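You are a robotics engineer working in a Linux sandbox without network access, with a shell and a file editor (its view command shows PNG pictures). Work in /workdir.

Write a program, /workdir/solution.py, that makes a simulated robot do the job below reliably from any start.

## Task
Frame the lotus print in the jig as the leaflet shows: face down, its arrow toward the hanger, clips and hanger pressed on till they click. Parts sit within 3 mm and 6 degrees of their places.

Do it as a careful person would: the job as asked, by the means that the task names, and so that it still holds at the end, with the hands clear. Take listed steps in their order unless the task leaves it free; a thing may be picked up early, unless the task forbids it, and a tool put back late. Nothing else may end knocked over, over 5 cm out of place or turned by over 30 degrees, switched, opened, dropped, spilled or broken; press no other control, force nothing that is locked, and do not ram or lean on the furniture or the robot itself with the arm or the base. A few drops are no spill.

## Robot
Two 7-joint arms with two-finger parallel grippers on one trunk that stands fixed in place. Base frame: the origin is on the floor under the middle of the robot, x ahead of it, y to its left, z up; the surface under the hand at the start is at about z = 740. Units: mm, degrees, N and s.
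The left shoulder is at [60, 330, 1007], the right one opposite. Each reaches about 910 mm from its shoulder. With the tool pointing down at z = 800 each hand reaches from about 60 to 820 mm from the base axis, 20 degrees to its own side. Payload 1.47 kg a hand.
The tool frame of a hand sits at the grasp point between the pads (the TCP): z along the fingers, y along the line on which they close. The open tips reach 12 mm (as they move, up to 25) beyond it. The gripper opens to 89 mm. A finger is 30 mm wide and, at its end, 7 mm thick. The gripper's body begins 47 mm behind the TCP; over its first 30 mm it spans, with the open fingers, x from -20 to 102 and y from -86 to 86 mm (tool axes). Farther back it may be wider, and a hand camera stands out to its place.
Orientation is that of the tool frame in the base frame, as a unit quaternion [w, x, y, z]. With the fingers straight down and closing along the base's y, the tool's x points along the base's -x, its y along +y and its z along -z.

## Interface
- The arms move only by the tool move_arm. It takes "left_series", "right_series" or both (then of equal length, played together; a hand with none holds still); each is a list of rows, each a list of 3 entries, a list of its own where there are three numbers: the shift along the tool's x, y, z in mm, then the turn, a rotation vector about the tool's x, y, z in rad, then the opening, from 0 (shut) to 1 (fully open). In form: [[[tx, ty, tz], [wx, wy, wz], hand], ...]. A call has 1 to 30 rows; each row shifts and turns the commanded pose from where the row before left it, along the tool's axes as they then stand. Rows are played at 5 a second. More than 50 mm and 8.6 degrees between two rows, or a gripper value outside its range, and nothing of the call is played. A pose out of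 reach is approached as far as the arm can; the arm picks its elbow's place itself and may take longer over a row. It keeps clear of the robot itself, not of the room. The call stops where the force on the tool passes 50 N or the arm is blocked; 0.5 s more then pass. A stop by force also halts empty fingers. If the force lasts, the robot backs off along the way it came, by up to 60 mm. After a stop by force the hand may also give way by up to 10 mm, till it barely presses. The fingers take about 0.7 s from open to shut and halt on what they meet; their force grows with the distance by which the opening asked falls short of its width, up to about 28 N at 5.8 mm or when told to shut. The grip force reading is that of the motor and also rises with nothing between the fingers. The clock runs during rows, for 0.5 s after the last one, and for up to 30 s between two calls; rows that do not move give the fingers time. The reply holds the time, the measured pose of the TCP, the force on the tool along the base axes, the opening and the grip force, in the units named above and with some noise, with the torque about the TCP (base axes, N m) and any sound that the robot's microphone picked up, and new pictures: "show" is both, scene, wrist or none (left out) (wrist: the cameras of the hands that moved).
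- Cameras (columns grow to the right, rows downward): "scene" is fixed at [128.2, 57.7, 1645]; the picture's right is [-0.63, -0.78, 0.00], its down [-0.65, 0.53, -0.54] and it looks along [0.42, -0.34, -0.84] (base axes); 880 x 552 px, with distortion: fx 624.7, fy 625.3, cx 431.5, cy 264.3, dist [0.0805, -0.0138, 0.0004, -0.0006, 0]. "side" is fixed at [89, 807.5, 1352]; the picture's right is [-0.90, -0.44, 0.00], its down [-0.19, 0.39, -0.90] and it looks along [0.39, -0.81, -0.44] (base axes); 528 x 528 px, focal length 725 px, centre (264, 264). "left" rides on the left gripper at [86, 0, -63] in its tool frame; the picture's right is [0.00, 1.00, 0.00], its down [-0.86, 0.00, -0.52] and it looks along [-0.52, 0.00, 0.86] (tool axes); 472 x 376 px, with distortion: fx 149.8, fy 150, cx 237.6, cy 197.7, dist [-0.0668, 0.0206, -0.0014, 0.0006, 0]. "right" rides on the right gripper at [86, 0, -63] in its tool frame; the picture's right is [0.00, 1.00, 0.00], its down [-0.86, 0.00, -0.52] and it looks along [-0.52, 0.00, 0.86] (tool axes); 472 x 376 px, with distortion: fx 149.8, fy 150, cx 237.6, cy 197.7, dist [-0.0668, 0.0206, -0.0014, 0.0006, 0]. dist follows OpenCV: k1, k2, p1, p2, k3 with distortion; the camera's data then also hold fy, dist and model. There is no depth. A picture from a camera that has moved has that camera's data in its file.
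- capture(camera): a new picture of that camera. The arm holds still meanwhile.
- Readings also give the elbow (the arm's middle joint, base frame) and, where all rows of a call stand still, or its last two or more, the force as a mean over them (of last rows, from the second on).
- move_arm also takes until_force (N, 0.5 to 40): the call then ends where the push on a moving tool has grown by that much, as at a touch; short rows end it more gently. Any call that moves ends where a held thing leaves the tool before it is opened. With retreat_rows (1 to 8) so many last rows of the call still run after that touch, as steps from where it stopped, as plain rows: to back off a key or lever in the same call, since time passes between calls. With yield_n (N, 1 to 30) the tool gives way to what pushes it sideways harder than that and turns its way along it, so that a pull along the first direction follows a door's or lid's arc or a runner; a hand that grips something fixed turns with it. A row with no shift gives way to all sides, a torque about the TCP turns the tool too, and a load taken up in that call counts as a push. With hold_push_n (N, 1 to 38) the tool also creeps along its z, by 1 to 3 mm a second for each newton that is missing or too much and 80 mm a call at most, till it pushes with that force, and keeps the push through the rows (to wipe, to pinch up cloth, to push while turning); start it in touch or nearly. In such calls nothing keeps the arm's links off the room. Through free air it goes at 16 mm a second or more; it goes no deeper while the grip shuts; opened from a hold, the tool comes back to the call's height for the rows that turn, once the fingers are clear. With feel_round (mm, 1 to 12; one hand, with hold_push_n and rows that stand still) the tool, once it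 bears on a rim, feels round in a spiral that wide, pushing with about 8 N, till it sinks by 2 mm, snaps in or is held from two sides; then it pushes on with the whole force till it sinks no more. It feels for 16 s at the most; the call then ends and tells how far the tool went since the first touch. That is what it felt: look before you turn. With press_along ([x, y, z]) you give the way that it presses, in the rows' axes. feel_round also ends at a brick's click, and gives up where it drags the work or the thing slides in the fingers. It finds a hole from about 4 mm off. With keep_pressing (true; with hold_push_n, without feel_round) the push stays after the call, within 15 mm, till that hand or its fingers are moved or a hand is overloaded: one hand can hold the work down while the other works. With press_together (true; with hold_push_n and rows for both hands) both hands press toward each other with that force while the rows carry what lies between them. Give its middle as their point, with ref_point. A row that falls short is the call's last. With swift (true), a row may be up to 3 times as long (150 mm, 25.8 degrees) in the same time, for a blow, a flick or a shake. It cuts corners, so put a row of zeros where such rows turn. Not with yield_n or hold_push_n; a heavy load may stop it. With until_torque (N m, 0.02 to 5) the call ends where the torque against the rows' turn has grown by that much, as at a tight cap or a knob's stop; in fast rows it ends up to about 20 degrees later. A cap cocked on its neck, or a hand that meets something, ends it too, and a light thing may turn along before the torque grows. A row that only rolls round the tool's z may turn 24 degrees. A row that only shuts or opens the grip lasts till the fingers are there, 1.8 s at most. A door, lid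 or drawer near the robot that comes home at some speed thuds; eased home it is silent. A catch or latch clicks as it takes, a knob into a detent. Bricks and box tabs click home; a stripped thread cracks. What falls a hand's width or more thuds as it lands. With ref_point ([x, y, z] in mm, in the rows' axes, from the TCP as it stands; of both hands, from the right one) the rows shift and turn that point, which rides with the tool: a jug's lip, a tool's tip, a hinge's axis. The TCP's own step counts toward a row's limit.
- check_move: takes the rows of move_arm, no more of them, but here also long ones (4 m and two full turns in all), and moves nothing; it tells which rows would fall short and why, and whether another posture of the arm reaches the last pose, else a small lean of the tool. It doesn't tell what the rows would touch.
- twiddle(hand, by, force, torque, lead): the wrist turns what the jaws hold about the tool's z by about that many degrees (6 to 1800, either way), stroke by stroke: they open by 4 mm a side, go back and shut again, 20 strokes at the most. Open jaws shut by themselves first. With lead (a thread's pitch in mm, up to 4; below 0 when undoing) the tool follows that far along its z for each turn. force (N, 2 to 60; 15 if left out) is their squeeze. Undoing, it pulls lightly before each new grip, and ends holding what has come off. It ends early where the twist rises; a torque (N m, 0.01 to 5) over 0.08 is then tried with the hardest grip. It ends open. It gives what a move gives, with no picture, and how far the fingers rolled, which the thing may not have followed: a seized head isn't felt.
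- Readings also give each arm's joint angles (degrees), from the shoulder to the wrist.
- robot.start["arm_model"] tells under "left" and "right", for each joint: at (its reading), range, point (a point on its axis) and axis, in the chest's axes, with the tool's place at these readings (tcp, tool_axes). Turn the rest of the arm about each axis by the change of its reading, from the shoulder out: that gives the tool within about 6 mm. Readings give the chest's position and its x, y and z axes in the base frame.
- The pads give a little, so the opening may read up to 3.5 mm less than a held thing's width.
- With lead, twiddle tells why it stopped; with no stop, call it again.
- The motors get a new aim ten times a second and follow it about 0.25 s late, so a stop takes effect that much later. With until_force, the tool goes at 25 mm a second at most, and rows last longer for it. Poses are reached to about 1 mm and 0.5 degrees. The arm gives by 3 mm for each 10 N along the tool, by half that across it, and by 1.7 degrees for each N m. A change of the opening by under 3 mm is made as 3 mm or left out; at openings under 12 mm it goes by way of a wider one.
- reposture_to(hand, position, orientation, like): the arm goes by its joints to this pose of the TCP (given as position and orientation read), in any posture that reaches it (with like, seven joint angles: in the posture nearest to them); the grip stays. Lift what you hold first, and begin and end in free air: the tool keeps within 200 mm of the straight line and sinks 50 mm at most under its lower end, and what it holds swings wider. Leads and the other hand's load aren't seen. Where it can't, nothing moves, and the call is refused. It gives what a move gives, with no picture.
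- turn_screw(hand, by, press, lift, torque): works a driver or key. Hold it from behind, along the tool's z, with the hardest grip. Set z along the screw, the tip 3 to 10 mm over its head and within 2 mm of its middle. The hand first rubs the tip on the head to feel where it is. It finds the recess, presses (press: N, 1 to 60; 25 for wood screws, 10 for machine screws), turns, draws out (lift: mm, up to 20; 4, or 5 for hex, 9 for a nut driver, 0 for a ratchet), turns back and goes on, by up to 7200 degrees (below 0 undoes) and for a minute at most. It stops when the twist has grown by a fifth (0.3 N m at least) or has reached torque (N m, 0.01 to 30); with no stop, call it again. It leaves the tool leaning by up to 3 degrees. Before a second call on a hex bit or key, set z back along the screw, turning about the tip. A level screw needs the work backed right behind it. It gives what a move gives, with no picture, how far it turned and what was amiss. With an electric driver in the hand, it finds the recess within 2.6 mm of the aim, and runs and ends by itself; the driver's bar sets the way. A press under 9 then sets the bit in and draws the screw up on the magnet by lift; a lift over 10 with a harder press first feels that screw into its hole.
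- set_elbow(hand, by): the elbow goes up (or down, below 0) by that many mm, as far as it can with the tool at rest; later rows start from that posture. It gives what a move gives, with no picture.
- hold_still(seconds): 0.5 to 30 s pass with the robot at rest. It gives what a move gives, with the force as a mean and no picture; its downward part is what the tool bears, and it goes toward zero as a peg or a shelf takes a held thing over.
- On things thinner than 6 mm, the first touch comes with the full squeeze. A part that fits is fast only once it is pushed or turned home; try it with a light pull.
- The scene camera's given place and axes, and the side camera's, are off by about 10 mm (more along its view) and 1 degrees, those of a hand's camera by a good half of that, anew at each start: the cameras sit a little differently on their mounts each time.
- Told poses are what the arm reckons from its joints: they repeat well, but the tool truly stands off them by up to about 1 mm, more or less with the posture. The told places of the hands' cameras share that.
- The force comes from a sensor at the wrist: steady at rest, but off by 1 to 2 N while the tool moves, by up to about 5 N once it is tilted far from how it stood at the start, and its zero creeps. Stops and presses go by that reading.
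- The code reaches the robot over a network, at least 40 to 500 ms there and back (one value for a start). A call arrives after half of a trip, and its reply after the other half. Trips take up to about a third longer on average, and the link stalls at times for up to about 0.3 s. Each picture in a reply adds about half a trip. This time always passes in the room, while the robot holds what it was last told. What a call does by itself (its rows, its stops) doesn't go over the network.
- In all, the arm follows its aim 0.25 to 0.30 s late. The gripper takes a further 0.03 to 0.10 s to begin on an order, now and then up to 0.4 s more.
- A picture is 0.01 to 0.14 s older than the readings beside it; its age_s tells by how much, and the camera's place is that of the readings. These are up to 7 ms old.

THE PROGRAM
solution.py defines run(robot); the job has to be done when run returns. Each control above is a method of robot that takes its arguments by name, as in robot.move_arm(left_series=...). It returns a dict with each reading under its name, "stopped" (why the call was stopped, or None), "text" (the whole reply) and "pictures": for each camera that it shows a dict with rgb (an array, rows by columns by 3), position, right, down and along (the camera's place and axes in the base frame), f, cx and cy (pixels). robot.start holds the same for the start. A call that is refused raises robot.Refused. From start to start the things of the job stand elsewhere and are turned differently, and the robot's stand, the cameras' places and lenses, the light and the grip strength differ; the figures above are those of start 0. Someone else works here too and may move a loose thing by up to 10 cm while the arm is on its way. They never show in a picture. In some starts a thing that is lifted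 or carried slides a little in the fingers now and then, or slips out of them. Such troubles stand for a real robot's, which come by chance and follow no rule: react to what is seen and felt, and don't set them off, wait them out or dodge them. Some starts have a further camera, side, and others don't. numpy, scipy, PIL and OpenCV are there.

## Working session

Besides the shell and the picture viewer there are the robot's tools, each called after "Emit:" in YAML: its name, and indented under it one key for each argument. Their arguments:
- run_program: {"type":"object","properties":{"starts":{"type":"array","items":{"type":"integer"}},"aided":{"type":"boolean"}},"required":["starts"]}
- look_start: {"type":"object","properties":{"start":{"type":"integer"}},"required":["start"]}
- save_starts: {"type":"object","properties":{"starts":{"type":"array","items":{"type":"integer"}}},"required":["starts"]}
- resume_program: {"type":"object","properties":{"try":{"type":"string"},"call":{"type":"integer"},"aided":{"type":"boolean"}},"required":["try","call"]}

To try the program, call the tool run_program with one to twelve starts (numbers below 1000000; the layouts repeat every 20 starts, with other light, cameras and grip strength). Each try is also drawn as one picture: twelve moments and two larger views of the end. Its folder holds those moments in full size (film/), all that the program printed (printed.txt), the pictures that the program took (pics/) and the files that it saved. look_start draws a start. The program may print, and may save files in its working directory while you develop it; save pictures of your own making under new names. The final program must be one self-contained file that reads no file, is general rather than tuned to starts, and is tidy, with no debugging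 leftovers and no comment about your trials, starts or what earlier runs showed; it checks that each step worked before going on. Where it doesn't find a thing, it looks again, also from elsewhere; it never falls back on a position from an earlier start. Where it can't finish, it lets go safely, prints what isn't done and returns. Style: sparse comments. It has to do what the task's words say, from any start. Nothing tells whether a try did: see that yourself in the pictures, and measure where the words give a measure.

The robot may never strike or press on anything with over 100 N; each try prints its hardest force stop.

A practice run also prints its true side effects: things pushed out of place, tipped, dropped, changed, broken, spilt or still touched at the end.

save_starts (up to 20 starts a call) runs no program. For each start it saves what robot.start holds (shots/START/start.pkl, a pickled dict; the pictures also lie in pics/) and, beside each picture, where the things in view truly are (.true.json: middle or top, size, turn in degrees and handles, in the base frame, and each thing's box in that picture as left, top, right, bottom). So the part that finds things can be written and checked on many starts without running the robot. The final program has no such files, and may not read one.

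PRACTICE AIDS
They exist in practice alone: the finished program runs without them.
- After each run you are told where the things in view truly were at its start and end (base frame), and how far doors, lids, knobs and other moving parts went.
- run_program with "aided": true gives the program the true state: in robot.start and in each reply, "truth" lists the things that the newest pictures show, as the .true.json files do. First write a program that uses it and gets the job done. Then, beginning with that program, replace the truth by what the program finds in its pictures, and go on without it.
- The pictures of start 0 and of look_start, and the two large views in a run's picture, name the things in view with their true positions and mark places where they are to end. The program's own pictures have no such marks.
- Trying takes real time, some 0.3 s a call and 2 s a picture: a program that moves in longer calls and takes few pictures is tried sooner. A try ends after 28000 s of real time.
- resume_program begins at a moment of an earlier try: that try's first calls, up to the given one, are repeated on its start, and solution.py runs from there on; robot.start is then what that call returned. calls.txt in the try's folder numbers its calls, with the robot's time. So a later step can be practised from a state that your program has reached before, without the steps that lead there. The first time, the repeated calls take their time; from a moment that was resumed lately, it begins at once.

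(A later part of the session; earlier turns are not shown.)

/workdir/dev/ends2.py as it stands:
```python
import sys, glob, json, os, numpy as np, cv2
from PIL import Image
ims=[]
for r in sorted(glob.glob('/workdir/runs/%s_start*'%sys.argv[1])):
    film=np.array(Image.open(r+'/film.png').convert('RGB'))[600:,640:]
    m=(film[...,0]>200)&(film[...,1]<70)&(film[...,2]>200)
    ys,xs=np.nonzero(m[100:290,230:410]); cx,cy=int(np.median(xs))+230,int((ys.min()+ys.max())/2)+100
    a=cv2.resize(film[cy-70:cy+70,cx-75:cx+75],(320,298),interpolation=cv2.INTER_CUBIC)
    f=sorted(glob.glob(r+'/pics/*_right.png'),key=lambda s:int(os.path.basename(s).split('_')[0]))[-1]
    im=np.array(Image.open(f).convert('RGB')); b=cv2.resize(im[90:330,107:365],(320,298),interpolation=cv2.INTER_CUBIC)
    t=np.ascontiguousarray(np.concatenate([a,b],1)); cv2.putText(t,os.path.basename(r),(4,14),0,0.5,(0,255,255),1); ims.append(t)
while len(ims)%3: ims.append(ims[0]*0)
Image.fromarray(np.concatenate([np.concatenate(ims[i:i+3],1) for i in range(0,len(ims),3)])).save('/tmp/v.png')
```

Emit:
run_program:
  starts: [151,153,154,155,156,157,158,159,160,163,168,172]

```text
start 151: the program ran to its end; ended at 998 s after 478 calls; force stops 0; side effects: none; picture: runs/033_start151/film.png
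truly, at the start (base frame, mm): green framing jig middle [558.0, -190.0, 750.0], turned -90.0 degrees; long frame bar middle [575.0, 194.0, 756.0], turned 11.0 degrees; pinned short frame bar middle [588.0, 130.0, 756.0], turned 11.0 degrees; long frame bar middle [601.0, 65.0, 756.0], turned 11.0 degrees; plain short frame bar middle [579.0, -15.0, 754.0], turned -167.0 degrees; clear pane middle [618.0, -496.0, 812.0], turned 90.0 degrees; cream window mount middle [618.0, -377.0, 811.0], turned 90.0 degrees; lotus print middle [618.0, -556.0, 811.0], turned 90.0 degrees; brown backing board middle [618.0, -435.0, 811.0], turned 177.0 degrees; red dovetail key middle [384.0, -482.0, 749.0], turned -14.0 degrees; red dovetail key middle [400.0, -529.0, 754.0], turned -109.0 degrees; red dovetail key middle [498.0, -476.0, 754.0], turned -135.0 degrees; red dovetail key middle [495.0, -524.0, 754.0], turned -106.0 degrees; black frame clip middle [420.0, -437.0, 755.0], turned 157.0 degrees; black frame clip middle [626.0, -342.0, 755.0], turned -58.0 degrees; black frame clip middle [555.0, -342.0, 755.0], turned -32.0 degrees
truly, at the end (base frame, mm): green framing jig middle [517.0, -204.0, 750.0], turned -90.0 degrees; long frame bar middle [517.0, -128.0, 762.0], turned 180.0 degrees; pinned short frame bar middle [618.0, -204.0, 762.0], turned 90.0 degrees; long frame bar middle [517.0, -279.0, 762.0], turned 0.0 degrees; plain short frame bar middle [416.0, -202.0, 760.0], turned -90.0 degrees; clear pane middle [517.0, -204.0, 757.0], turned -90.0 degrees; cream window mount middle [516.0, -204.0, 760.0], turned -90.0 degrees; lotus print middle [517.0, -204.0, 762.0], turned -90.0 degrees; brown backing board middle [517.0, -204.0, 765.0], turned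 -90.0 degrees; red dovetail key middle [620.0, -125.0, 762.0], turned 135.0 degrees; red dovetail key middle [413.0, -124.0, 762.0], turned -135.0 degrees; red dovetail key middle [621.0, -282.0, 762.0], turned 46.0 degrees; red dovetail key middle [413.0, -281.0, 762.0], turned 136.0 degrees; black frame clip middle [472.0, -269.0, 775.0], turned -1.0 degrees; black frame clip middle [562.0, -270.0, 775.0], turned 0.0 degrees; black frame clip middle [562.0, -138.0, 775.0], turned -179.0 degrees
The print is framed.

start 153: the program ran to its end; ended at 1296 s after 567 calls; force stops 0; side effects: none; picture: runs/033_start153/film.png
truly, at the start (base frame, mm): green framing jig middle [458.0, -240.0, 750.0], turned -90.0 degrees; long frame bar middle [490.0, 131.0, 756.0], turned -5.0 degrees; pinned short frame bar middle [485.0, 66.0, 756.0], turned -5.0 degrees; long frame bar middle [479.0, 0.0, 756.0], turned -5.0 degrees; plain short frame bar middle [474.0, -66.0, 754.0], turned -5.0 degrees; clear pane middle [518.0, -547.0, 812.0], turned 90.0 degrees; cream window mount middle [518.0, -427.0, 811.0], turned 90.0 degrees; lotus print middle [518.0, -607.0, 811.0], turned 90.0 degrees; brown backing board middle [518.0, -485.0, 811.0], turned 172.0 degrees; red dovetail key middle [522.0, -449.0, 754.0], turned 7.0 degrees; red dovetail key middle [282.0, -586.0, 746.0], turned 97.0 degrees; red dovetail key middle [382.0, -496.0, 754.0], turned -21.0 degrees; red dovetail key middle [291.0, -478.0, 750.0], turned 141.0 degrees; black frame clip middle [392.0, -416.0, 755.0], turned 99.0 degrees; black frame clip middle [550.0, -360.0, 747.0], turned 77.0 degrees; black frame clip middle [288.0, -437.0, 747.0], turned 166.0 degrees
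truly, at the end (base frame, mm): green framing jig middle [458.0, -240.0, 750.0], turned -90.0 degrees; long frame bar middle [459.0, -165.0, 762.0], turned -180.0 degrees; pinned short frame bar middle [559.0, -240.0, 762.0], turned 90.0 degrees; long frame bar middle [458.0, -316.0, 762.0], turned 0.0 degrees; plain short frame bar middle [358.0, -241.0, 760.0], turned -90.0 degrees; clear pane middle [459.0, -241.0, 757.0], turned -90.0 degrees; cream window mount middle [459.0, -241.0, 760.0], turned -90.0 degrees; lotus print middle [458.0, -241.0, 762.0], turned -90.0 degrees; brown backing board middle [458.0, -241.0, 765.0], turned -90.0 degrees; red dovetail key middle [562.0, -161.0, 762.0], turned -47.0 degrees; red dovetail key middle [354.0, -319.0, 762.0], turned 135.0 degrees; red dovetail key middle [562.0, -318.0, 762.0], turned 43.0 degrees; red dovetail key middle [355.0, -162.0, 762.0], turned 47.0 degrees; black frame clip middle [503.0, -306.0, 775.0], turned 0.0 degrees; black frame clip middle [503.0, -174.0, 775.0], turned 180.0 degrees; black frame clip middle [413.0, -306.0, 775.0], turned 1.0 degrees
far right clip the clip slipped out of the fingers
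far left clip the clip slipped out of the fingers
The print is framed.

start 154: the program ran to its end; ended at 1020 s after 487 calls; force stops 0; side effects: none; picture: runs/033_start154/film.png
truly, at the start (base frame, mm): green framing jig middle [558.0, -240.0, 750.0], turned -90.0 degrees; long frame bar middle [572.0, 142.0, 756.0], turned 4.0 degrees; pinned short frame bar middle [577.0, 77.0, 756.0], turned 4.0 degrees; long frame bar middle [514.0, 0.0, 756.0], turned -176.0 degrees; plain short frame bar middle [586.0, -55.0, 754.0], turned 4.0 degrees; clear pane middle [618.0, -546.0, 812.0], turned 90.0 degrees; cream window mount middle [618.0, -427.0, 811.0], turned 90.0 degrees; lotus print middle [618.0, -606.0, 811.0], turned 90.0 degrees; brown backing board middle [618.0, -485.0, 811.0], turned 173.0 degrees; red dovetail key middle [433.0, -427.0, 754.0], turned 3.0 degrees; red dovetail key middle [468.0, -401.0, 754.0], turned 4.0 degrees; red dovetail key middle [382.0, -512.0, 749.0], turned -4.0 degrees; red dovetail key middle [527.0, -577.0, 754.0], turned -135.0 degrees; black frame clip middle [420.0, -587.0, 755.0], turned -152.0 degrees; black frame clip middle [479.0, -462.0, 755.0], turned -90.0 degrees; black frame clip middle [437.0, -521.0, 755.0], turned -55.0 degrees
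truly, at the end (base frame, mm): green framing jig middle [489.0, -226.0, 750.0], turned -90.0 degrees; long frame bar middle [488.0, -150.0, 762.0], turned 180.0 degrees; pinned short frame bar middle [590.0, -226.0, 762.0], turned 90.0 degrees; long frame bar middle [490.0, -302.0, 762.0], turned 0.0 degrees; plain short frame bar middle [388.0, -226.0, 760.0], turned -89.0 degrees; clear pane middle [490.0, -227.0, 757.0], turned -90.0 degrees; cream window mount middle [489.0, -227.0, 760.0], turned -90.0 degrees; lotus print middle [488.0, -227.0, 762.0], turned -90.0 degrees; brown backing board middle [489.0, -227.0, 765.0], turned -90.0 degrees; red dovetail key middle [384.0, -147.0, 762.0], turned 45.0 degrees; red dovetail key middle [386.0, -305.0, 762.0], turned -47.0 degrees; red dovetail key middle [594.0, -304.0, 762.0], turned -133.0 degrees; red dovetail key middle [592.0, -147.0, 762.0], turned 138.0 degrees; black frame clip middle [445.0, -292.0, 775.0], turned 1.0 degrees; black frame clip middle [443.0, -160.0, 775.0], turned -180.0 degrees; black frame clip middle [535.0, -292.0, 775.0], turned 0.0 degrees
The print is framed.

start 155: the program ran to its end; ended at 1362 s after 546 calls; force stops 0; side effects: none; picture: runs/033_start155/film.png
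truly, at the start (base frame, mm): green framing jig middle [508.0, -190.0, 750.0], turned -90.0 degrees; long frame bar middle [465.0, 187.0, 756.0], turned -2.0 degrees; pinned short frame bar middle [541.0, 118.0, 756.0], turned -2.0 degrees; long frame bar middle [539.0, 52.0, 756.0], turned -2.0 degrees; plain short frame bar middle [537.0, -14.0, 754.0], turned -2.0 degrees; clear pane middle [568.0, -497.0, 812.0], turned 90.0 degrees; cream window mount middle [568.0, -377.0, 811.0], turned 90.0 degrees; lotus print middle [568.0, -557.0, 811.0], turned 90.0 degrees; brown backing board middle [568.0, -435.0, 811.0], turned -179.0 degrees; red dovetail key middle [373.0, -348.0, 754.0], turned 46.0 degrees; red dovetail key middle [341.0, -403.0, 750.0], turned -36.0 degrees; red dovetail key middle [571.0, -403.0, 754.0], turned -95.0 degrees; red dovetail key middle [430.0, -467.0, 754.0], turned -150.0 degrees; black frame clip middle [562.0, -340.0, 755.0], turned 3.0 degrees; black frame clip middle [481.0, -337.0, 755.0], turned 64.0 degrees; black frame clip middle [438.0, -411.0, 755.0], turned 160.0 degrees
truly, at the end (base frame, mm): green framing jig middle [508.0, -190.0, 750.0], turned -90.0 degrees; long frame bar middle [508.0, -115.0, 762.0], turned -180.0 degrees; pinned short frame bar middle [609.0, -191.0, 762.0], turned 90.0 degrees; long frame bar middle [508.0, -266.0, 762.0], turned 0.0 degrees; plain short frame bar middle [407.0, -191.0, 760.0], turned -90.0 degrees; clear pane middle [507.0, -189.0, 757.0], turned -90.0 degrees; cream window mount middle [507.0, -191.0, 760.0], turned -90.0 degrees; lotus print middle [508.0, -191.0, 762.0], turned -90.0 degrees; brown backing board middle [507.0, -191.0, 765.0], turned -90.0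 degrees; red dovetail key middle [612.0, -269.0, 762.0], turned 45.0 degrees; red dovetail key middle [404.0, -112.0, 762.0], turned 44.0 degrees; red dovetail key middle [612.0, -112.0, 762.0], turned 134.0 degrees; red dovetail key middle [404.0, -269.0, 762.0], turned 135.0 degrees; black frame clip middle [553.0, -124.0, 775.0], turned -179.0 degrees; black frame clip middle [553.0, -256.0, 775.0], turned -1.0 degrees; black frame clip middle [463.0, -124.0, 775.0], turned 180.0 degrees
far left key the key was missed by the fingers
pane the pane does not lie flat in the rebate
The print is framed.

start 156: the program ran to its end; ended at 1289 s after 587 calls; force stops 0; side effects: none; picture: runs/033_start156/film.png
truly, at the start (base frame, mm): green framing jig middle [608.0, -240.0, 750.0], turned -90.0 degrees; long frame bar middle [607.0, 146.0, 756.0], turned -1.0 degrees; pinned short frame bar middle [605.0, 80.0, 756.0], turned -1.0 degrees; long frame bar middle [604.0, 14.0, 756.0], turned -1.0 degrees; plain short frame bar middle [603.0, -52.0, 754.0], turned -1.0 degrees; clear pane middle [668.0, -546.0, 812.0], turned 90.0 degrees; cream window mount middle [668.0, -426.0, 811.0], turned 90.0 degrees; lotus print middle [668.0, -606.0, 811.0], turned 90.0 degrees; brown backing board middle [668.0, -485.0, 811.0], turned 174.0 degrees; red dovetail key middle [602.0, -450.0, 754.0], turned 36.0 degrees; red dovetail key middle [434.0, -585.0, 749.0], turned -11.0 degrees; red dovetail key middle [474.0, -463.0, 754.0], turned 90.0 degrees; red dovetail key middle [608.0, -374.0, 746.0], turned -180.0 degrees; black frame clip middle [591.0, -573.0, 755.0], turned -104.0 degrees; black frame clip middle [421.0, -474.0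, 746.0], turned 66.0 degrees; black frame clip middle [662.0, -372.0, 746.0], turned -4.0 degrees
truly, at the end (base frame, mm): green framing jig middle [608.0, -240.0, 750.0], turned -90.0 degrees; long frame bar middle [609.0, -164.0, 762.0], turned -180.0 degrees; pinned short frame bar middle [709.0, -240.0, 762.0], turned 90.0 degrees; long frame bar middle [609.0, -315.0, 762.0], turned 0.0 degrees; plain short frame bar middle [508.0, -241.0, 760.0], turned -90.0 degrees; clear pane middle [608.0, -241.0, 757.0], turned -90.0 degrees; cream window mount middle [608.0, -241.0, 760.0], turned -90.0 degrees; lotus print middle [609.0, -241.0, 762.0], turned -90.0 degrees; brown backing board middle [609.0, -241.0, 765.0], turned -90.0 degrees; red dovetail key middle [712.0, -161.0, 762.0], turned -45.0 degrees; red dovetail key middle [713.0, -318.0, 762.0], turned -133.0 degrees; red dovetail key middle [505.0, -162.0, 762.0], turned 44.0 degrees; red dovetail key middle [505.0, -319.0, 762.0], turned 138.0 degrees; black frame clip middle [654.0, -174.0, 775.0], turned -180.0 degrees; black frame clip middle [564.0, -306.0, 775.0], turned 0.0 degrees; black frame clip middle [564.0, -174.0, 775.0], turned -180.0 degrees
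far bar the pinned short bar is not where it was
The print is framed.

start 157: the program ran to its end; ended at 1210 s after 511 calls; force stops 0; side effects: none; picture: runs/033_start157/film.png
truly, at the start (base frame, mm): green framing jig middle [608.0, -190.0, 750.0], turned -90.0 degrees; long frame bar middle [622.0, 182.0, 756.0], turned 6.0 degrees; pinned short frame bar middle [626.0, 128.0, 756.0], turned 5.0 degrees; long frame bar middle [636.0, 51.0, 756.0], turned 6.0 degrees; plain short frame bar middle [605.0, -11.0, 754.0], turned 11.0 degrees; clear pane middle [673.0, -505.0, 812.0], turned 88.0 degrees; cream window mount middle [677.0, -385.0, 811.0], turned 88.0 degrees; lotus print middle [671.0, -565.0, 811.0], turned 88.0 degrees; brown backing board middle [675.0, -444.0, 811.0], turned 174.0 degrees; red dovetail key middle [553.0, -436.0, 754.0], turned 136.0 degrees; red dovetail key middle [533.0, -400.0, 754.0], turned -6.0 degrees; red dovetail key middle [590.0, -355.0, 754.0], turned 162.0 degrees; red dovetail key middle [600.0, -527.0, 754.0], turned 68.0 degrees; black frame clip middle [532.0, -526.0, 755.0], turned 142.0 degrees; black frame clip middle [630.0, -342.0, 755.0], turned 1.0 degrees; black frame clip middle [456.0, -542.0, 755.0], turned 88.0 degrees
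truly, at the end (base frame, mm): green framing jig middle [608.0, -190.0, 750.0], turned -90.0 degrees; long frame bar middle [607.0, -115.0, 762.0], turned -180.0 degrees; pinned short frame bar middle [708.0, -189.0, 762.0], turned 90.0 degrees; long frame bar middle [607.0, -265.0, 762.0], turned 0.0 degrees; plain short frame bar middle [506.0, -191.0, 760.0], turned -90.0 degrees; clear pane middle [607.0, -191.0, 757.0], turned -90.0 degrees; cream window mount middle [606.0, -190.0, 760.0], turned -90.0 degrees; lotus print middle [606.0, -190.0, 762.0], turned -90.0 degrees; brown backing board middle [607.0, -190.0, 765.0], turned -90.0 degrees; red dovetail key middle [503.0, -269.0, 762.0], turned -44.0 degrees; red dovetail key middle [711.0, -268.0, 762.0], turned 46.0 degrees; red dovetail key middle [502.0, -112.0, 762.0], turned -136.0 degrees; red dovetail key middle [710.0, -111.0, 762.0], turned 137.0 degrees; black frame clip middle [562.0, -256.0, 775.0], turned -1.0 degrees; black frame clip middle [652.0, -124.0, 775.0], turned 180.0 degrees; black frame clip middle [562.0, -125.0, 775.0], turned -179.0 degrees
far bar the pinned short bar slipped out of the fingers
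near left key the key slipped out of the fingers
near right clip the clip slipped out of the fingers
far right clip the clip slipped out of the fingers
The print is framed.

start 158: the program ran to its end; ended at 1153 s after 521 calls; force stops 0; side effects: none; picture: runs/033_start158/film.png
truly, at the start (base frame, mm): green framing jig middle [458.0, -240.0, 750.0], turned -90.0 degrees; long frame bar middle [437.0, 125.0, 756.0], turned -1.0 degrees; pinned short frame bar middle [436.0, 59.0, 756.0], turned -1.0 degrees; long frame bar middle [435.0, -7.0, 756.0], turned -1.0 degrees; plain short frame bar middle [434.0, -73.0, 754.0], turned -1.0 degrees; clear pane middle [518.0, -547.0, 812.0], turned 90.0 degrees; cream window mount middle [518.0, -427.0, 811.0], turned 90.0 degrees; lotus print middle [518.0, -607.0, 811.0], turned 90.0 degrees; brown backing board middle [518.0, -485.0, 811.0], turned 173.0 degrees; red dovetail key middle [391.0, -458.0, 754.0], turned 22.0 degrees; red dovetail key middle [290.0, -516.0, 750.0], turned -1.0 degrees; red dovetail key middle [373.0, -367.0, 746.0], turned -4.0 degrees; red dovetail key middle [533.0, -450.0, 754.0], turned 56.0 degrees; black frame clip middle [326.0, -517.0, 755.0], turned 2.0 degrees; black frame clip middle [289.0, -385.0, 747.0], turned -5.0 degrees; black frame clip middle [323.0, -446.0, 755.0], turned -80.0 degrees
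truly, at the end (base frame, mm): green framing jig middle [458.0, -240.0, 750.0], turned -90.0 degrees; long frame bar middle [458.0, -166.0, 762.0], turned -180.0 degrees; pinned short frame bar middle [559.0, -240.0, 762.0], turned 90.0 degrees; long frame bar middle [458.0, -316.0, 762.0], turned 0.0 degrees; plain short frame bar middle [357.0, -241.0, 760.0], turned -90.0 degrees; clear pane middle [457.0, -241.0, 757.0], turned -90.0 degrees; cream window mount middle [459.0, -241.0, 760.0], turned -90.0 degrees; lotus print middle [458.0, -241.0, 762.0], turned -90.0 degrees; brown backing board middle [458.0, -241.0, 765.0], turned -90.0 degrees; red dovetail key middle [562.0, -319.0, 762.0], turned -136.0 degrees; red dovetail key middle [354.0, -320.0, 762.0], turned -42.0 degrees; red dovetail key middle [354.0, -163.0, 762.0], turned 43.0 degrees; red dovetail key middle [562.0, -162.0, 762.0], turned -44.0 degrees; black frame clip middle [503.0, -175.0, 775.0], turned -178.0 degrees; black frame clip middle [413.0, -307.0, 775.0], turned -1.0 degrees; black frame clip middle [503.0, -306.0, 775.0], turned 0.0 degrees
The print is framed.

start 159: the program ran to its end; ended at 1008 s after 477 calls; force stops 0; side effects: none; picture: runs/033_start159/film.png
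truly, at the start (base frame, mm): green framing jig middle [508.0, -240.0, 750.0], turned -90.0 degrees; long frame bar middle [512.0, 143.0, 756.0], turned -8.0 degrees; pinned short frame bar middle [503.0, 77.0, 756.0], turned -8.0 degrees; long frame bar middle [494.0, 12.0, 756.0], turned -8.0 degrees; plain short frame bar middle [486.0, -53.0, 754.0], turned -8.0 degrees; clear pane middle [567.0, -550.0, 812.0], turned 92.0 degrees; cream window mount middle [563.0, -430.0, 811.0], turned 92.0 degrees; lotus print middle [570.0, -610.0, 811.0], turned 92.0 degrees; brown backing board middle [565.0, -489.0, 811.0], turned 170.0 degrees; red dovetail key middle [531.0, -385.0, 746.0], turned -76.0 degrees; red dovetail key middle [495.0, -384.0, 746.0], turned 180.0 degrees; red dovetail key middle [493.0, -517.0, 754.0], turned -90.0 degrees; red dovetail key middle [403.0, -447.0, 754.0], turned -2.0 degrees; black frame clip middle [501.0, -456.0, 755.0], turned -103.0 degrees; black frame clip middle [335.0, -473.0, 747.0], turned 170.0 degrees; black frame clip middle [340.0, -432.0, 755.0], turned 72.0 degrees
truly, at the end (base frame, mm): green framing jig middle [508.0, -240.0, 750.0], turned -90.0 degrees; long frame bar middle [507.0, -164.0, 762.0], turned 180.0 degrees; pinned short frame bar middle [609.0, -240.0, 762.0], turned 90.0 degrees; long frame bar middle [508.0, -315.0, 762.0], turned 0.0 degrees; plain short frame bar middle [407.0, -240.0, 760.0], turned -90.0 degrees; clear pane middle [509.0, -241.0, 757.0], turned -90.0 degrees; cream window mount middle [507.0, -241.0, 760.0], turned -90.0 degrees; lotus print middle [509.0, -241.0, 762.0], turned -90.0 degrees; brown backing board middle [507.0, -240.0, 765.0], turned -90.0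 degrees; red dovetail key middle [612.0, -319.0, 762.0], turned -135.0 degrees; red dovetail key middle [404.0, -318.0, 762.0], turned 137.0 degrees; red dovetail key middle [611.0, -162.0, 762.0], turned -45.0 degrees; red dovetail key middle [404.0, -161.0, 762.0], turned -134.0 degrees; black frame clip middle [553.0, -306.0, 775.0], turned 0.0 degrees; black frame clip middle [552.0, -174.0, 775.0], turned -180.0 degrees; black frame clip middle [463.0, -174.0, 775.0], turned -178.0 degrees
left bar the long bar slipped out of the fingers
The print is framed.

start 160: the program ran to its end; ended at 1265 s after 570 calls; force stops 0; side effects: none; picture: runs/033_start160/film.png
truly, at the start (base frame, mm): green framing jig middle [558.0, -240.0, 750.0], turned -90.0 degrees; long frame bar middle [594.0, 140.0, 756.0], turned -2.0 degrees; pinned short frame bar middle [592.0, 74.0, 756.0], turned -2.0 degrees; long frame bar middle [513.0, 6.0, 756.0], turned -1.0 degrees; plain short frame bar middle [588.0, -58.0, 754.0], turned -2.0 degrees; clear pane middle [618.0, -547.0, 812.0], turned 90.0 degrees; cream window mount middle [618.0, -427.0, 811.0], turned 90.0 degrees; lotus print middle [618.0, -607.0, 811.0], turned 90.0 degrees; brown backing board middle [618.0, -485.0, 811.0], turned 174.0 degrees; red dovetail key middle [510.0, -455.0, 754.0], turned 0.0 degrees; red dovetail key middle [516.0, -515.0, 754.0], turned 87.0 degrees; red dovetail key middle [591.0, -460.0, 754.0], turned -160.0 degrees; red dovetail key middle [478.0, -373.0, 749.0], turned -122.0 degrees; black frame clip middle [422.0, -516.0, 755.0], turned 30.0 degrees; black frame clip middle [390.0, -444.0, 747.0], turned -176.0 degrees; black frame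 clip middle [560.0, -576.0, 755.0], turned -78.0 degrees
truly, at the end (base frame, mm): green framing jig middle [558.0, -240.0, 750.0], turned -90.0 degrees; long frame bar middle [559.0, -164.0, 762.0], turned -180.0 degrees; pinned short frame bar middle [659.0, -239.0, 762.0], turned 90.0 degrees; long frame bar middle [558.0, -316.0, 762.0], turned 0.0 degrees; plain short frame bar middle [458.0, -241.0, 760.0], turned -90.0 degrees; clear pane middle [559.0, -241.0, 757.0], turned -90.0 degrees; cream window mount middle [558.0, -241.0, 760.0], turned -90.0 degrees; lotus print middle [559.0, -241.0, 762.0], turned -90.0 degrees; brown backing board middle [558.0, -241.0, 765.0], turned -90.0 degrees; red dovetail key middle [662.0, -319.0, 762.0], turned 45.0 degrees; red dovetail key middle [455.0, -162.0, 762.0], turned 46.0 degrees; red dovetail key middle [662.0, -161.0, 762.0], turned 136.0 degrees; red dovetail key middle [454.0, -319.0, 762.0], turned 134.0 degrees; black frame clip middle [604.0, -174.0, 775.0], turned -179.0 degrees; black frame clip middle [513.0, -307.0, 775.0], turned 0.0 degrees; black frame clip middle [513.0, -174.0, 775.0], turned 178.0 degrees
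near right key the key does not find its place
The print is framed.

start 163: the program ran to its end; ended at 1014 s after 480 calls; force stops 0; side effects: none; picture: runs/033_start163/film.png
truly, at the start (base frame, mm): green framing jig middle [558.0, -190.0, 750.0], turned -90.0 degrees; long frame bar middle [560.0, 196.0, 756.0], turned 10.0 degrees; pinned short frame bar middle [571.0, 131.0, 756.0], turned 10.0 degrees; long frame bar middle [582.0, 66.0, 756.0], turned 10.0 degrees; plain short frame bar middle [562.0, -5.0, 754.0], turned -171.0 degrees; clear pane middle [589.0, -498.0, 812.0], turned 88.0 degrees; cream window mount middle [594.0, -378.0, 811.0], turned 88.0 degrees; lotus print middle [587.0, -558.0, 811.0], turned 88.0 degrees; brown backing board middle [592.0, -437.0, 811.0], turned 175.0 degrees; red dovetail key middle [418.0, -315.0, 746.0], turned 169.0 degrees; red dovetail key middle [398.0, -520.0, 754.0], turned -87.0 degrees; red dovetail key middle [458.0, -457.0, 754.0], turned -21.0 degrees; red dovetail key middle [573.0, -408.0, 754.0], turned 107.0 degrees; black frame clip middle [446.0, -376.0, 755.0], turned 75.0 degrees; black frame clip middle [507.0, -341.0, 755.0], turned -67.0 degrees; black frame clip middle [463.0, -419.0, 755.0], turned 105.0 degrees
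truly, at the end (base frame, mm): green framing jig middle [558.0, -190.0, 750.0], turned -90.0 degrees; long frame bar middle [558.0, -115.0, 762.0], turned 180.0 degrees; pinned short frame bar middle [659.0, -190.0, 762.0], turned 90.0 degrees; long frame bar middle [559.0, -266.0, 762.0], turned 0.0 degrees; plain short frame bar middle [458.0, -190.0, 760.0], turned -90.0 degrees; clear pane middle [559.0, -191.0, 757.0], turned -90.0 degrees; cream window mount middle [558.0, -191.0, 760.0], turned -90.0 degrees; lotus print middle [559.0, -191.0, 762.0], turned -90.0 degrees; brown backing board middle [558.0, -191.0, 765.0], turned -90.0 degrees; red dovetail key middle [455.0, -269.0, 762.0], turned -44.0 degrees; red dovetail key middle [663.0, -268.0, 762.0], turned -134.0 degrees; red dovetail key middle [454.0, -112.0, 762.0], turned -137.0 degrees; red dovetail key middle [662.0, -112.0, 762.0], turned 135.0 degrees; black frame clip middle [604.0, -256.0, 775.0], turned 1.0 degrees; black frame clip middle [514.0, -256.0, 775.0], turned -1.0 degrees; black frame clip middle [513.0, -124.0, 775.0], turned -178.0 degrees
The print is framed.

start 168: the program ran to its end; ended at 1065 s after 474 calls; force stops 0; side effects: none; picture: runs/033_start168/film.png
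truly, at the start (base frame, mm): green framing jig middle [504.0, -335.0, 750.0], turned 83.0 degrees; long frame bar middle [525.0, 46.0, 756.0], turned 4.0 degrees; pinned short frame bar middle [529.0, -20.0, 756.0], turned 4.0 degrees; long frame bar middle [533.0, -86.0, 756.0], turned 4.0 degrees; plain short frame bar middle [538.0, -152.0, 754.0], turned 4.0 degrees; clear pane middle [618.0, -647.0, 812.0], turned 90.0 degrees; cream window mount middle [618.0, -527.0, 811.0], turned 90.0 degrees; lotus print middle [618.0, -707.0, 811.0], turned 90.0 degrees; brown backing board middle [618.0, -585.0, 811.0], turned 177.0 degrees; red dovetail key middle [483.0, -589.0, 754.0], turned -34.0 degrees; red dovetail key middle [533.0, -613.0, 754.0], turned 51.0 degrees; red dovetail key middle [451.0, -629.0, 754.0], turned 178.0 degrees; red dovetail key middle [389.0, -634.0, 750.0], turned 34.0 degrees; black frame clip middle [468.0, -498.0, 755.0], turned 138.0 degrees; black frame clip middle [493.0, -552.0, 755.0], turned 115.0 degrees; black frame clip middle [404.0, -571.0, 755.0], turned 11.0 degrees
truly, at the end (base frame, mm): green framing jig middle [504.0, -335.0, 750.0], turned 83.0 degrees; long frame bar middle [513.0, -260.0, 762.0], turned 173.0 degrees; pinned short frame bar middle [604.0, -348.0, 762.0], turned 83.0 degrees; long frame bar middle [495.0, -410.0, 762.0], turned -7.0 degrees; plain short frame bar middle [404.0, -322.0, 760.0], turned -97.0 degrees; clear pane middle [505.0, -336.0, 757.0], turned -97.0 degrees; cream window mount middle [503.0, -336.0, 760.0], turned -97.0 degrees; lotus print middle [505.0, -336.0, 762.0], turned -97.0 degrees; brown backing board middle [504.0, -336.0, 765.0], turned -97.0 degrees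; red dovetail key middle [410.0, -244.0, 762.0], turned -143.0 degrees; red dovetail key middle [617.0, -271.0, 762.0], turned -53.0 degrees; red dovetail key middle [598.0, -426.0, 762.0], turned -141.0 degrees; red dovetail key middle [391.0, -399.0, 762.0], turned 128.0 degrees; black frame clip middle [467.0, -264.0, 775.0], turned 172.0 degrees; black frame clip middle [541.0, -407.0, 775.0], turned -8.0 degrees; black frame clip middle [452.0, -395.0, 775.0], turned -8.0 degrees
The print is framed.

start 172: the program ran to its end; ended at 1105 s after 547 calls; force stops 0; side effects: none; picture: runs/033_start172/film.png
truly, at the start (base frame, mm): green framing jig middle [508.0, -240.0, 750.0], turned -90.0 degrees; long frame bar middle [518.0, 140.0, 756.0], turned -9.0 degrees; pinned short frame bar middle [507.0, 75.0, 756.0], turned -9.0 degrees; long frame bar middle [544.0, -13.0, 756.0], turned -8.0 degrees; plain short frame bar middle [493.0, -66.0, 754.0], turned 167.0 degrees; clear pane middle [551.0, -545.0, 812.0], turned 89.0 degrees; cream window mount middle [552.0, -425.0, 811.0], turned 89.0 degrees; lotus print middle [550.0, -605.0, 811.0], turned 89.0 degrees; brown backing board middle [552.0, -484.0, 811.0], turned 177.0 degrees; red dovetail key middle [534.0, -378.0, 746.0], turned -16.0 degrees; red dovetail key middle [443.0, -454.0, 754.0], turned -147.0 degrees; red dovetail key middle [502.0, -508.0, 754.0], turned -164.0 degrees; red dovetail key middle [376.0, -423.0, 754.0], turned 156.0 degrees; black frame clip middle [362.0, -505.0, 755.0], turned -152.0 degrees; black frame clip middle [402.0, -364.0, 746.0], turned 20.0 degrees; black frame clip middle [421.0, -532.0, 755.0], turned -57.0 degrees
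truly, at the end (base frame, mm): green framing jig middle [508.0, -240.0, 750.0], turned -90.0 degrees; long frame bar middle [508.0, -166.0, 762.0], turned 180.0 degrees; pinned short frame bar middle [609.0, -241.0, 762.0], turned 90.0 degrees; long frame bar middle [508.0, -317.0, 762.0], turned 0.0 degrees; plain short frame bar middle [407.0, -241.0, 760.0], turned -90.0 degrees; clear pane middle [509.0, -242.0, 757.0], turned -90.0 degrees; cream window mount middle [508.0, -242.0, 760.0], turned -90.0 degrees; lotus print middle [508.0, -242.0, 762.0], turned -90.0 degrees; brown backing board middle [508.0, -241.0, 765.0], turned -90.0 degrees; red dovetail key middle [404.0, -320.0, 762.0], turned -42.0 degrees; red dovetail key middle [404.0, -163.0, 762.0], turned 45.0 degrees; red dovetail key middle [612.0, -163.0, 762.0], turned -44.0 degrees; red dovetail key middle [612.0, -320.0, 762.0], turned -135.0 degrees; black frame clip middle [463.0, -176.0, 775.0], turned -178.0 degrees; black frame clip middle [553.0, -176.0, 775.0], turned -179.0 degrees; black frame clip middle [553.0, -307.0, 775.0], turned 0.0 degrees
near left clip the clip slipped out of the fingers
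The print is framed.
```

```bash
cd /workdir && cmp solution.py final_033.py && echo same && python3 dev/ends2.py 033 && ls -la /tmp/v.png && wc -l solution.py
```

```text
same
-rw-r--r-- 1 agent agent 2998928 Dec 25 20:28 /tmp/v.png
2410 solution.py
```

View /tmp/v.png

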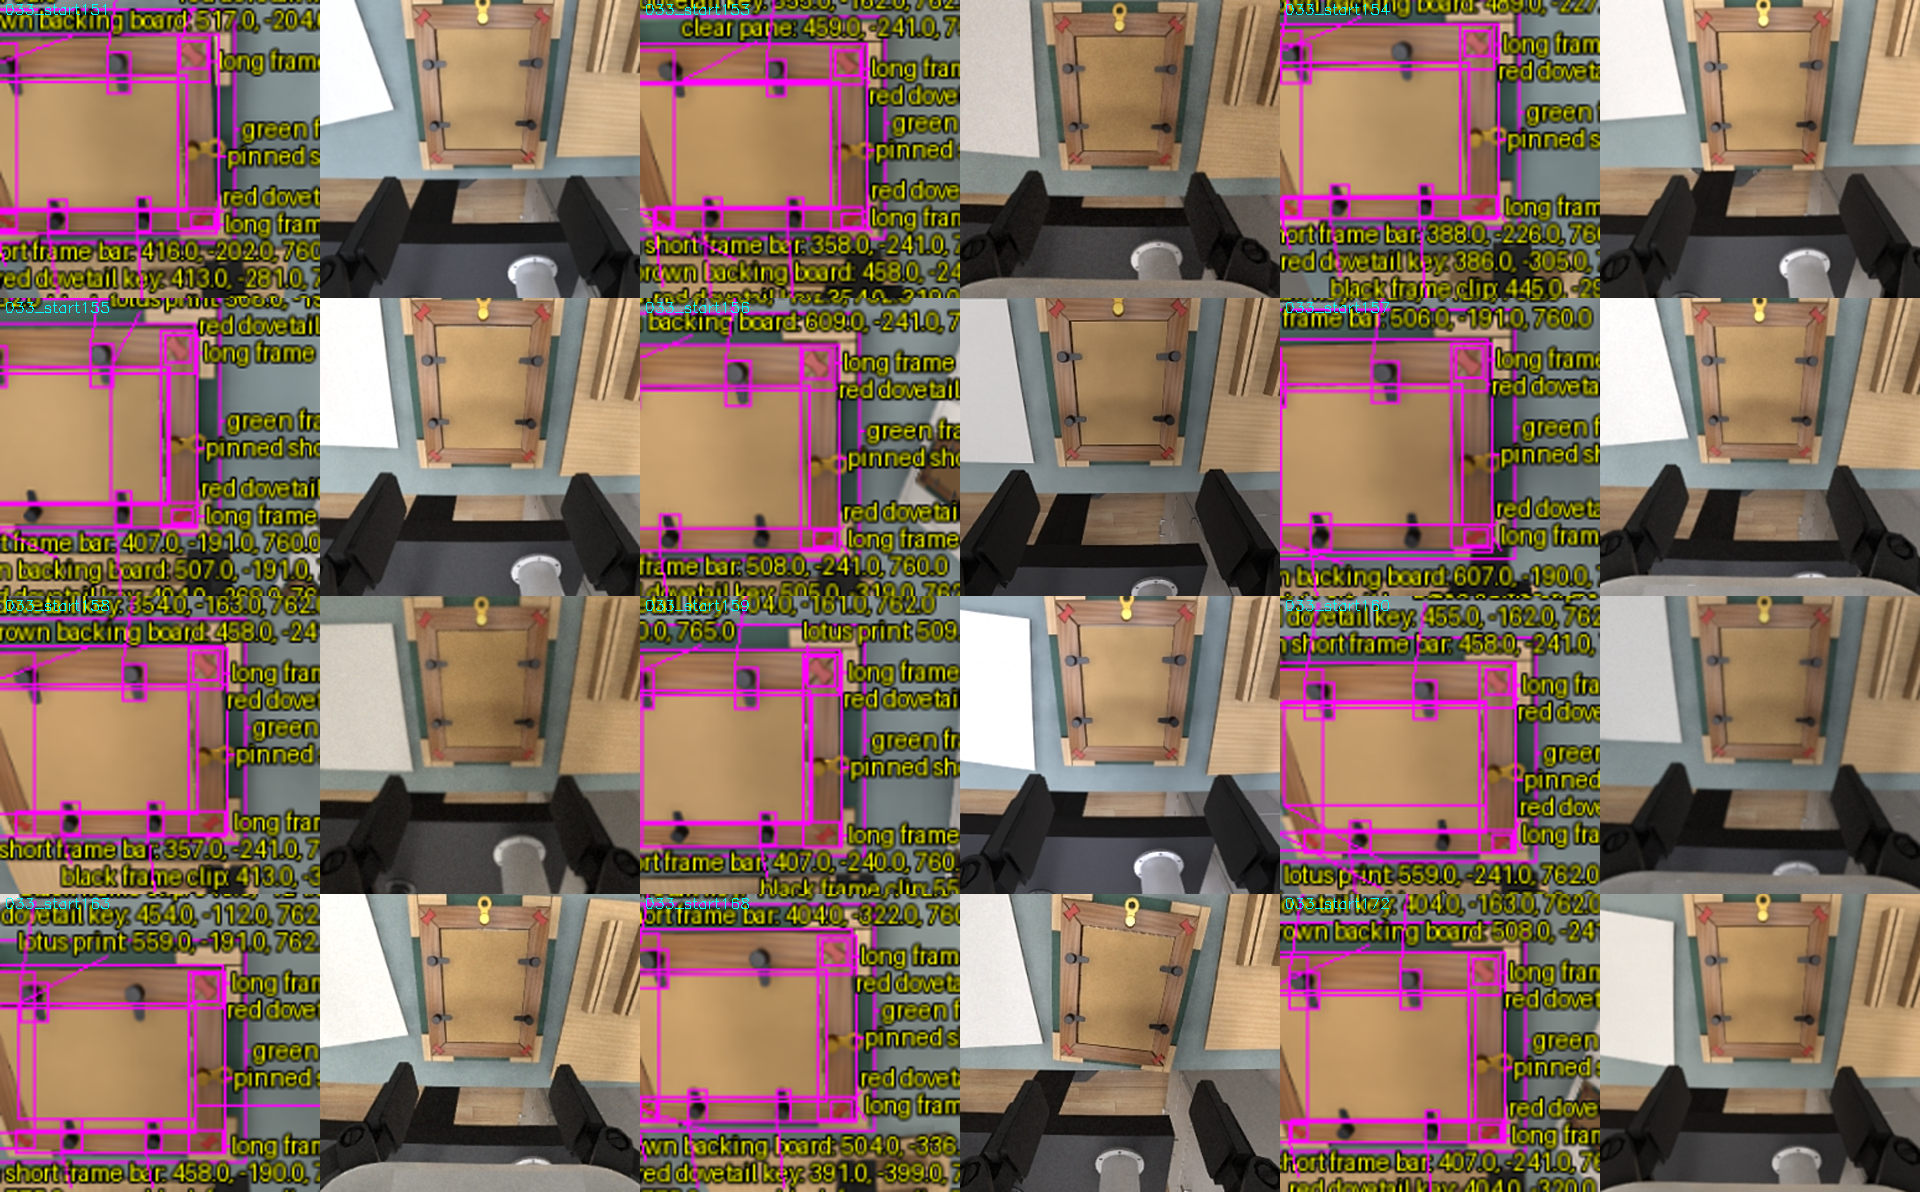

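```bash
cd /workdir && ls; ls -d */033* 033* 2>/dev/null | head -20; cat dev/ends2.py | head -40
```

```text
build.py
dev
final_031.py
final_033.py
pics
runs
shots
solution.py
src
src_ctx10a
src_ctx11a
src_ctx12a
src_ctx13a
src_ctx13b
src_ctx14a
src_ctx14b
src_ctx5
src_ctx6
src_ctx9a
start0
v
runs/033_start151
runs/033_start153
runs/033_start154
runs/033_start155
runs/033_start156
runs/033_start157
runs/033_start158
runs/033_start159
runs/033_start160
runs/033_start163
runs/033_start168
runs/033_start172
import sys, glob, json, os, numpy as np, cv2
from PIL import Image
ims=[]
for r in sorted(glob.glob('/workdir/runs/%s_start*'%sys.argv[1])):
    film=np.array(Image.open(r+'/film.png').convert('RGB'))[600:,640:]
    m=(film[...,0]>200)&(film[...,1]<70)&(film[...,2]>200)
    ys,xs=np.nonzero(m[100:290,230:410]); cx,cy=int(np.median(xs))+230,int((ys.min()+ys.max())/2)+100
    a=cv2.resize(film[cy-70:cy+70,cx-75:cx+75],(320,298),interpolation=cv2.INTER_CUBIC)
    f=sorted(glob.glob(r+'/pics/*_right.png'),key=lambda s:int(os.path.basename(s).split('_')[0]))[-1]
    im=np.array(Image.open(f).convert('RGB')); b=cv2.resize(im[90:330,107:365],(320,298),interpolation=cv2.INTER_CUBIC)
    t=np.ascontiguousarray(np.concatenate([a,b],1)); cv2.putText(t,os.path.basename(r),(4,14),0,0.5,(0,255,255),1); ims.append(t)
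while len(ims)%3: ims.append(ims[0]*0)
Image.fromarray(np.concatenate([np.concatenate(ims[i:i+3],1) for i in range(0,len(ims),3)])).save('/tmp/v.png')
```

```bash
cd /workdir && ls runs/033_start154 runs/033_start168; for s in 151 154 168; do echo "== $s"; cat runs/033_start$s/printed.txt; done
```

```text
runs/033_start154:
calls.txt
film
film.png
pics
printed.txt
solution.py

runs/033_start168:
calls.txt
film
film.png
pics
printed.txt
solution.py
== 151
The print is framed.
== 154
The print is framed.
== 168
The print is framed.
```

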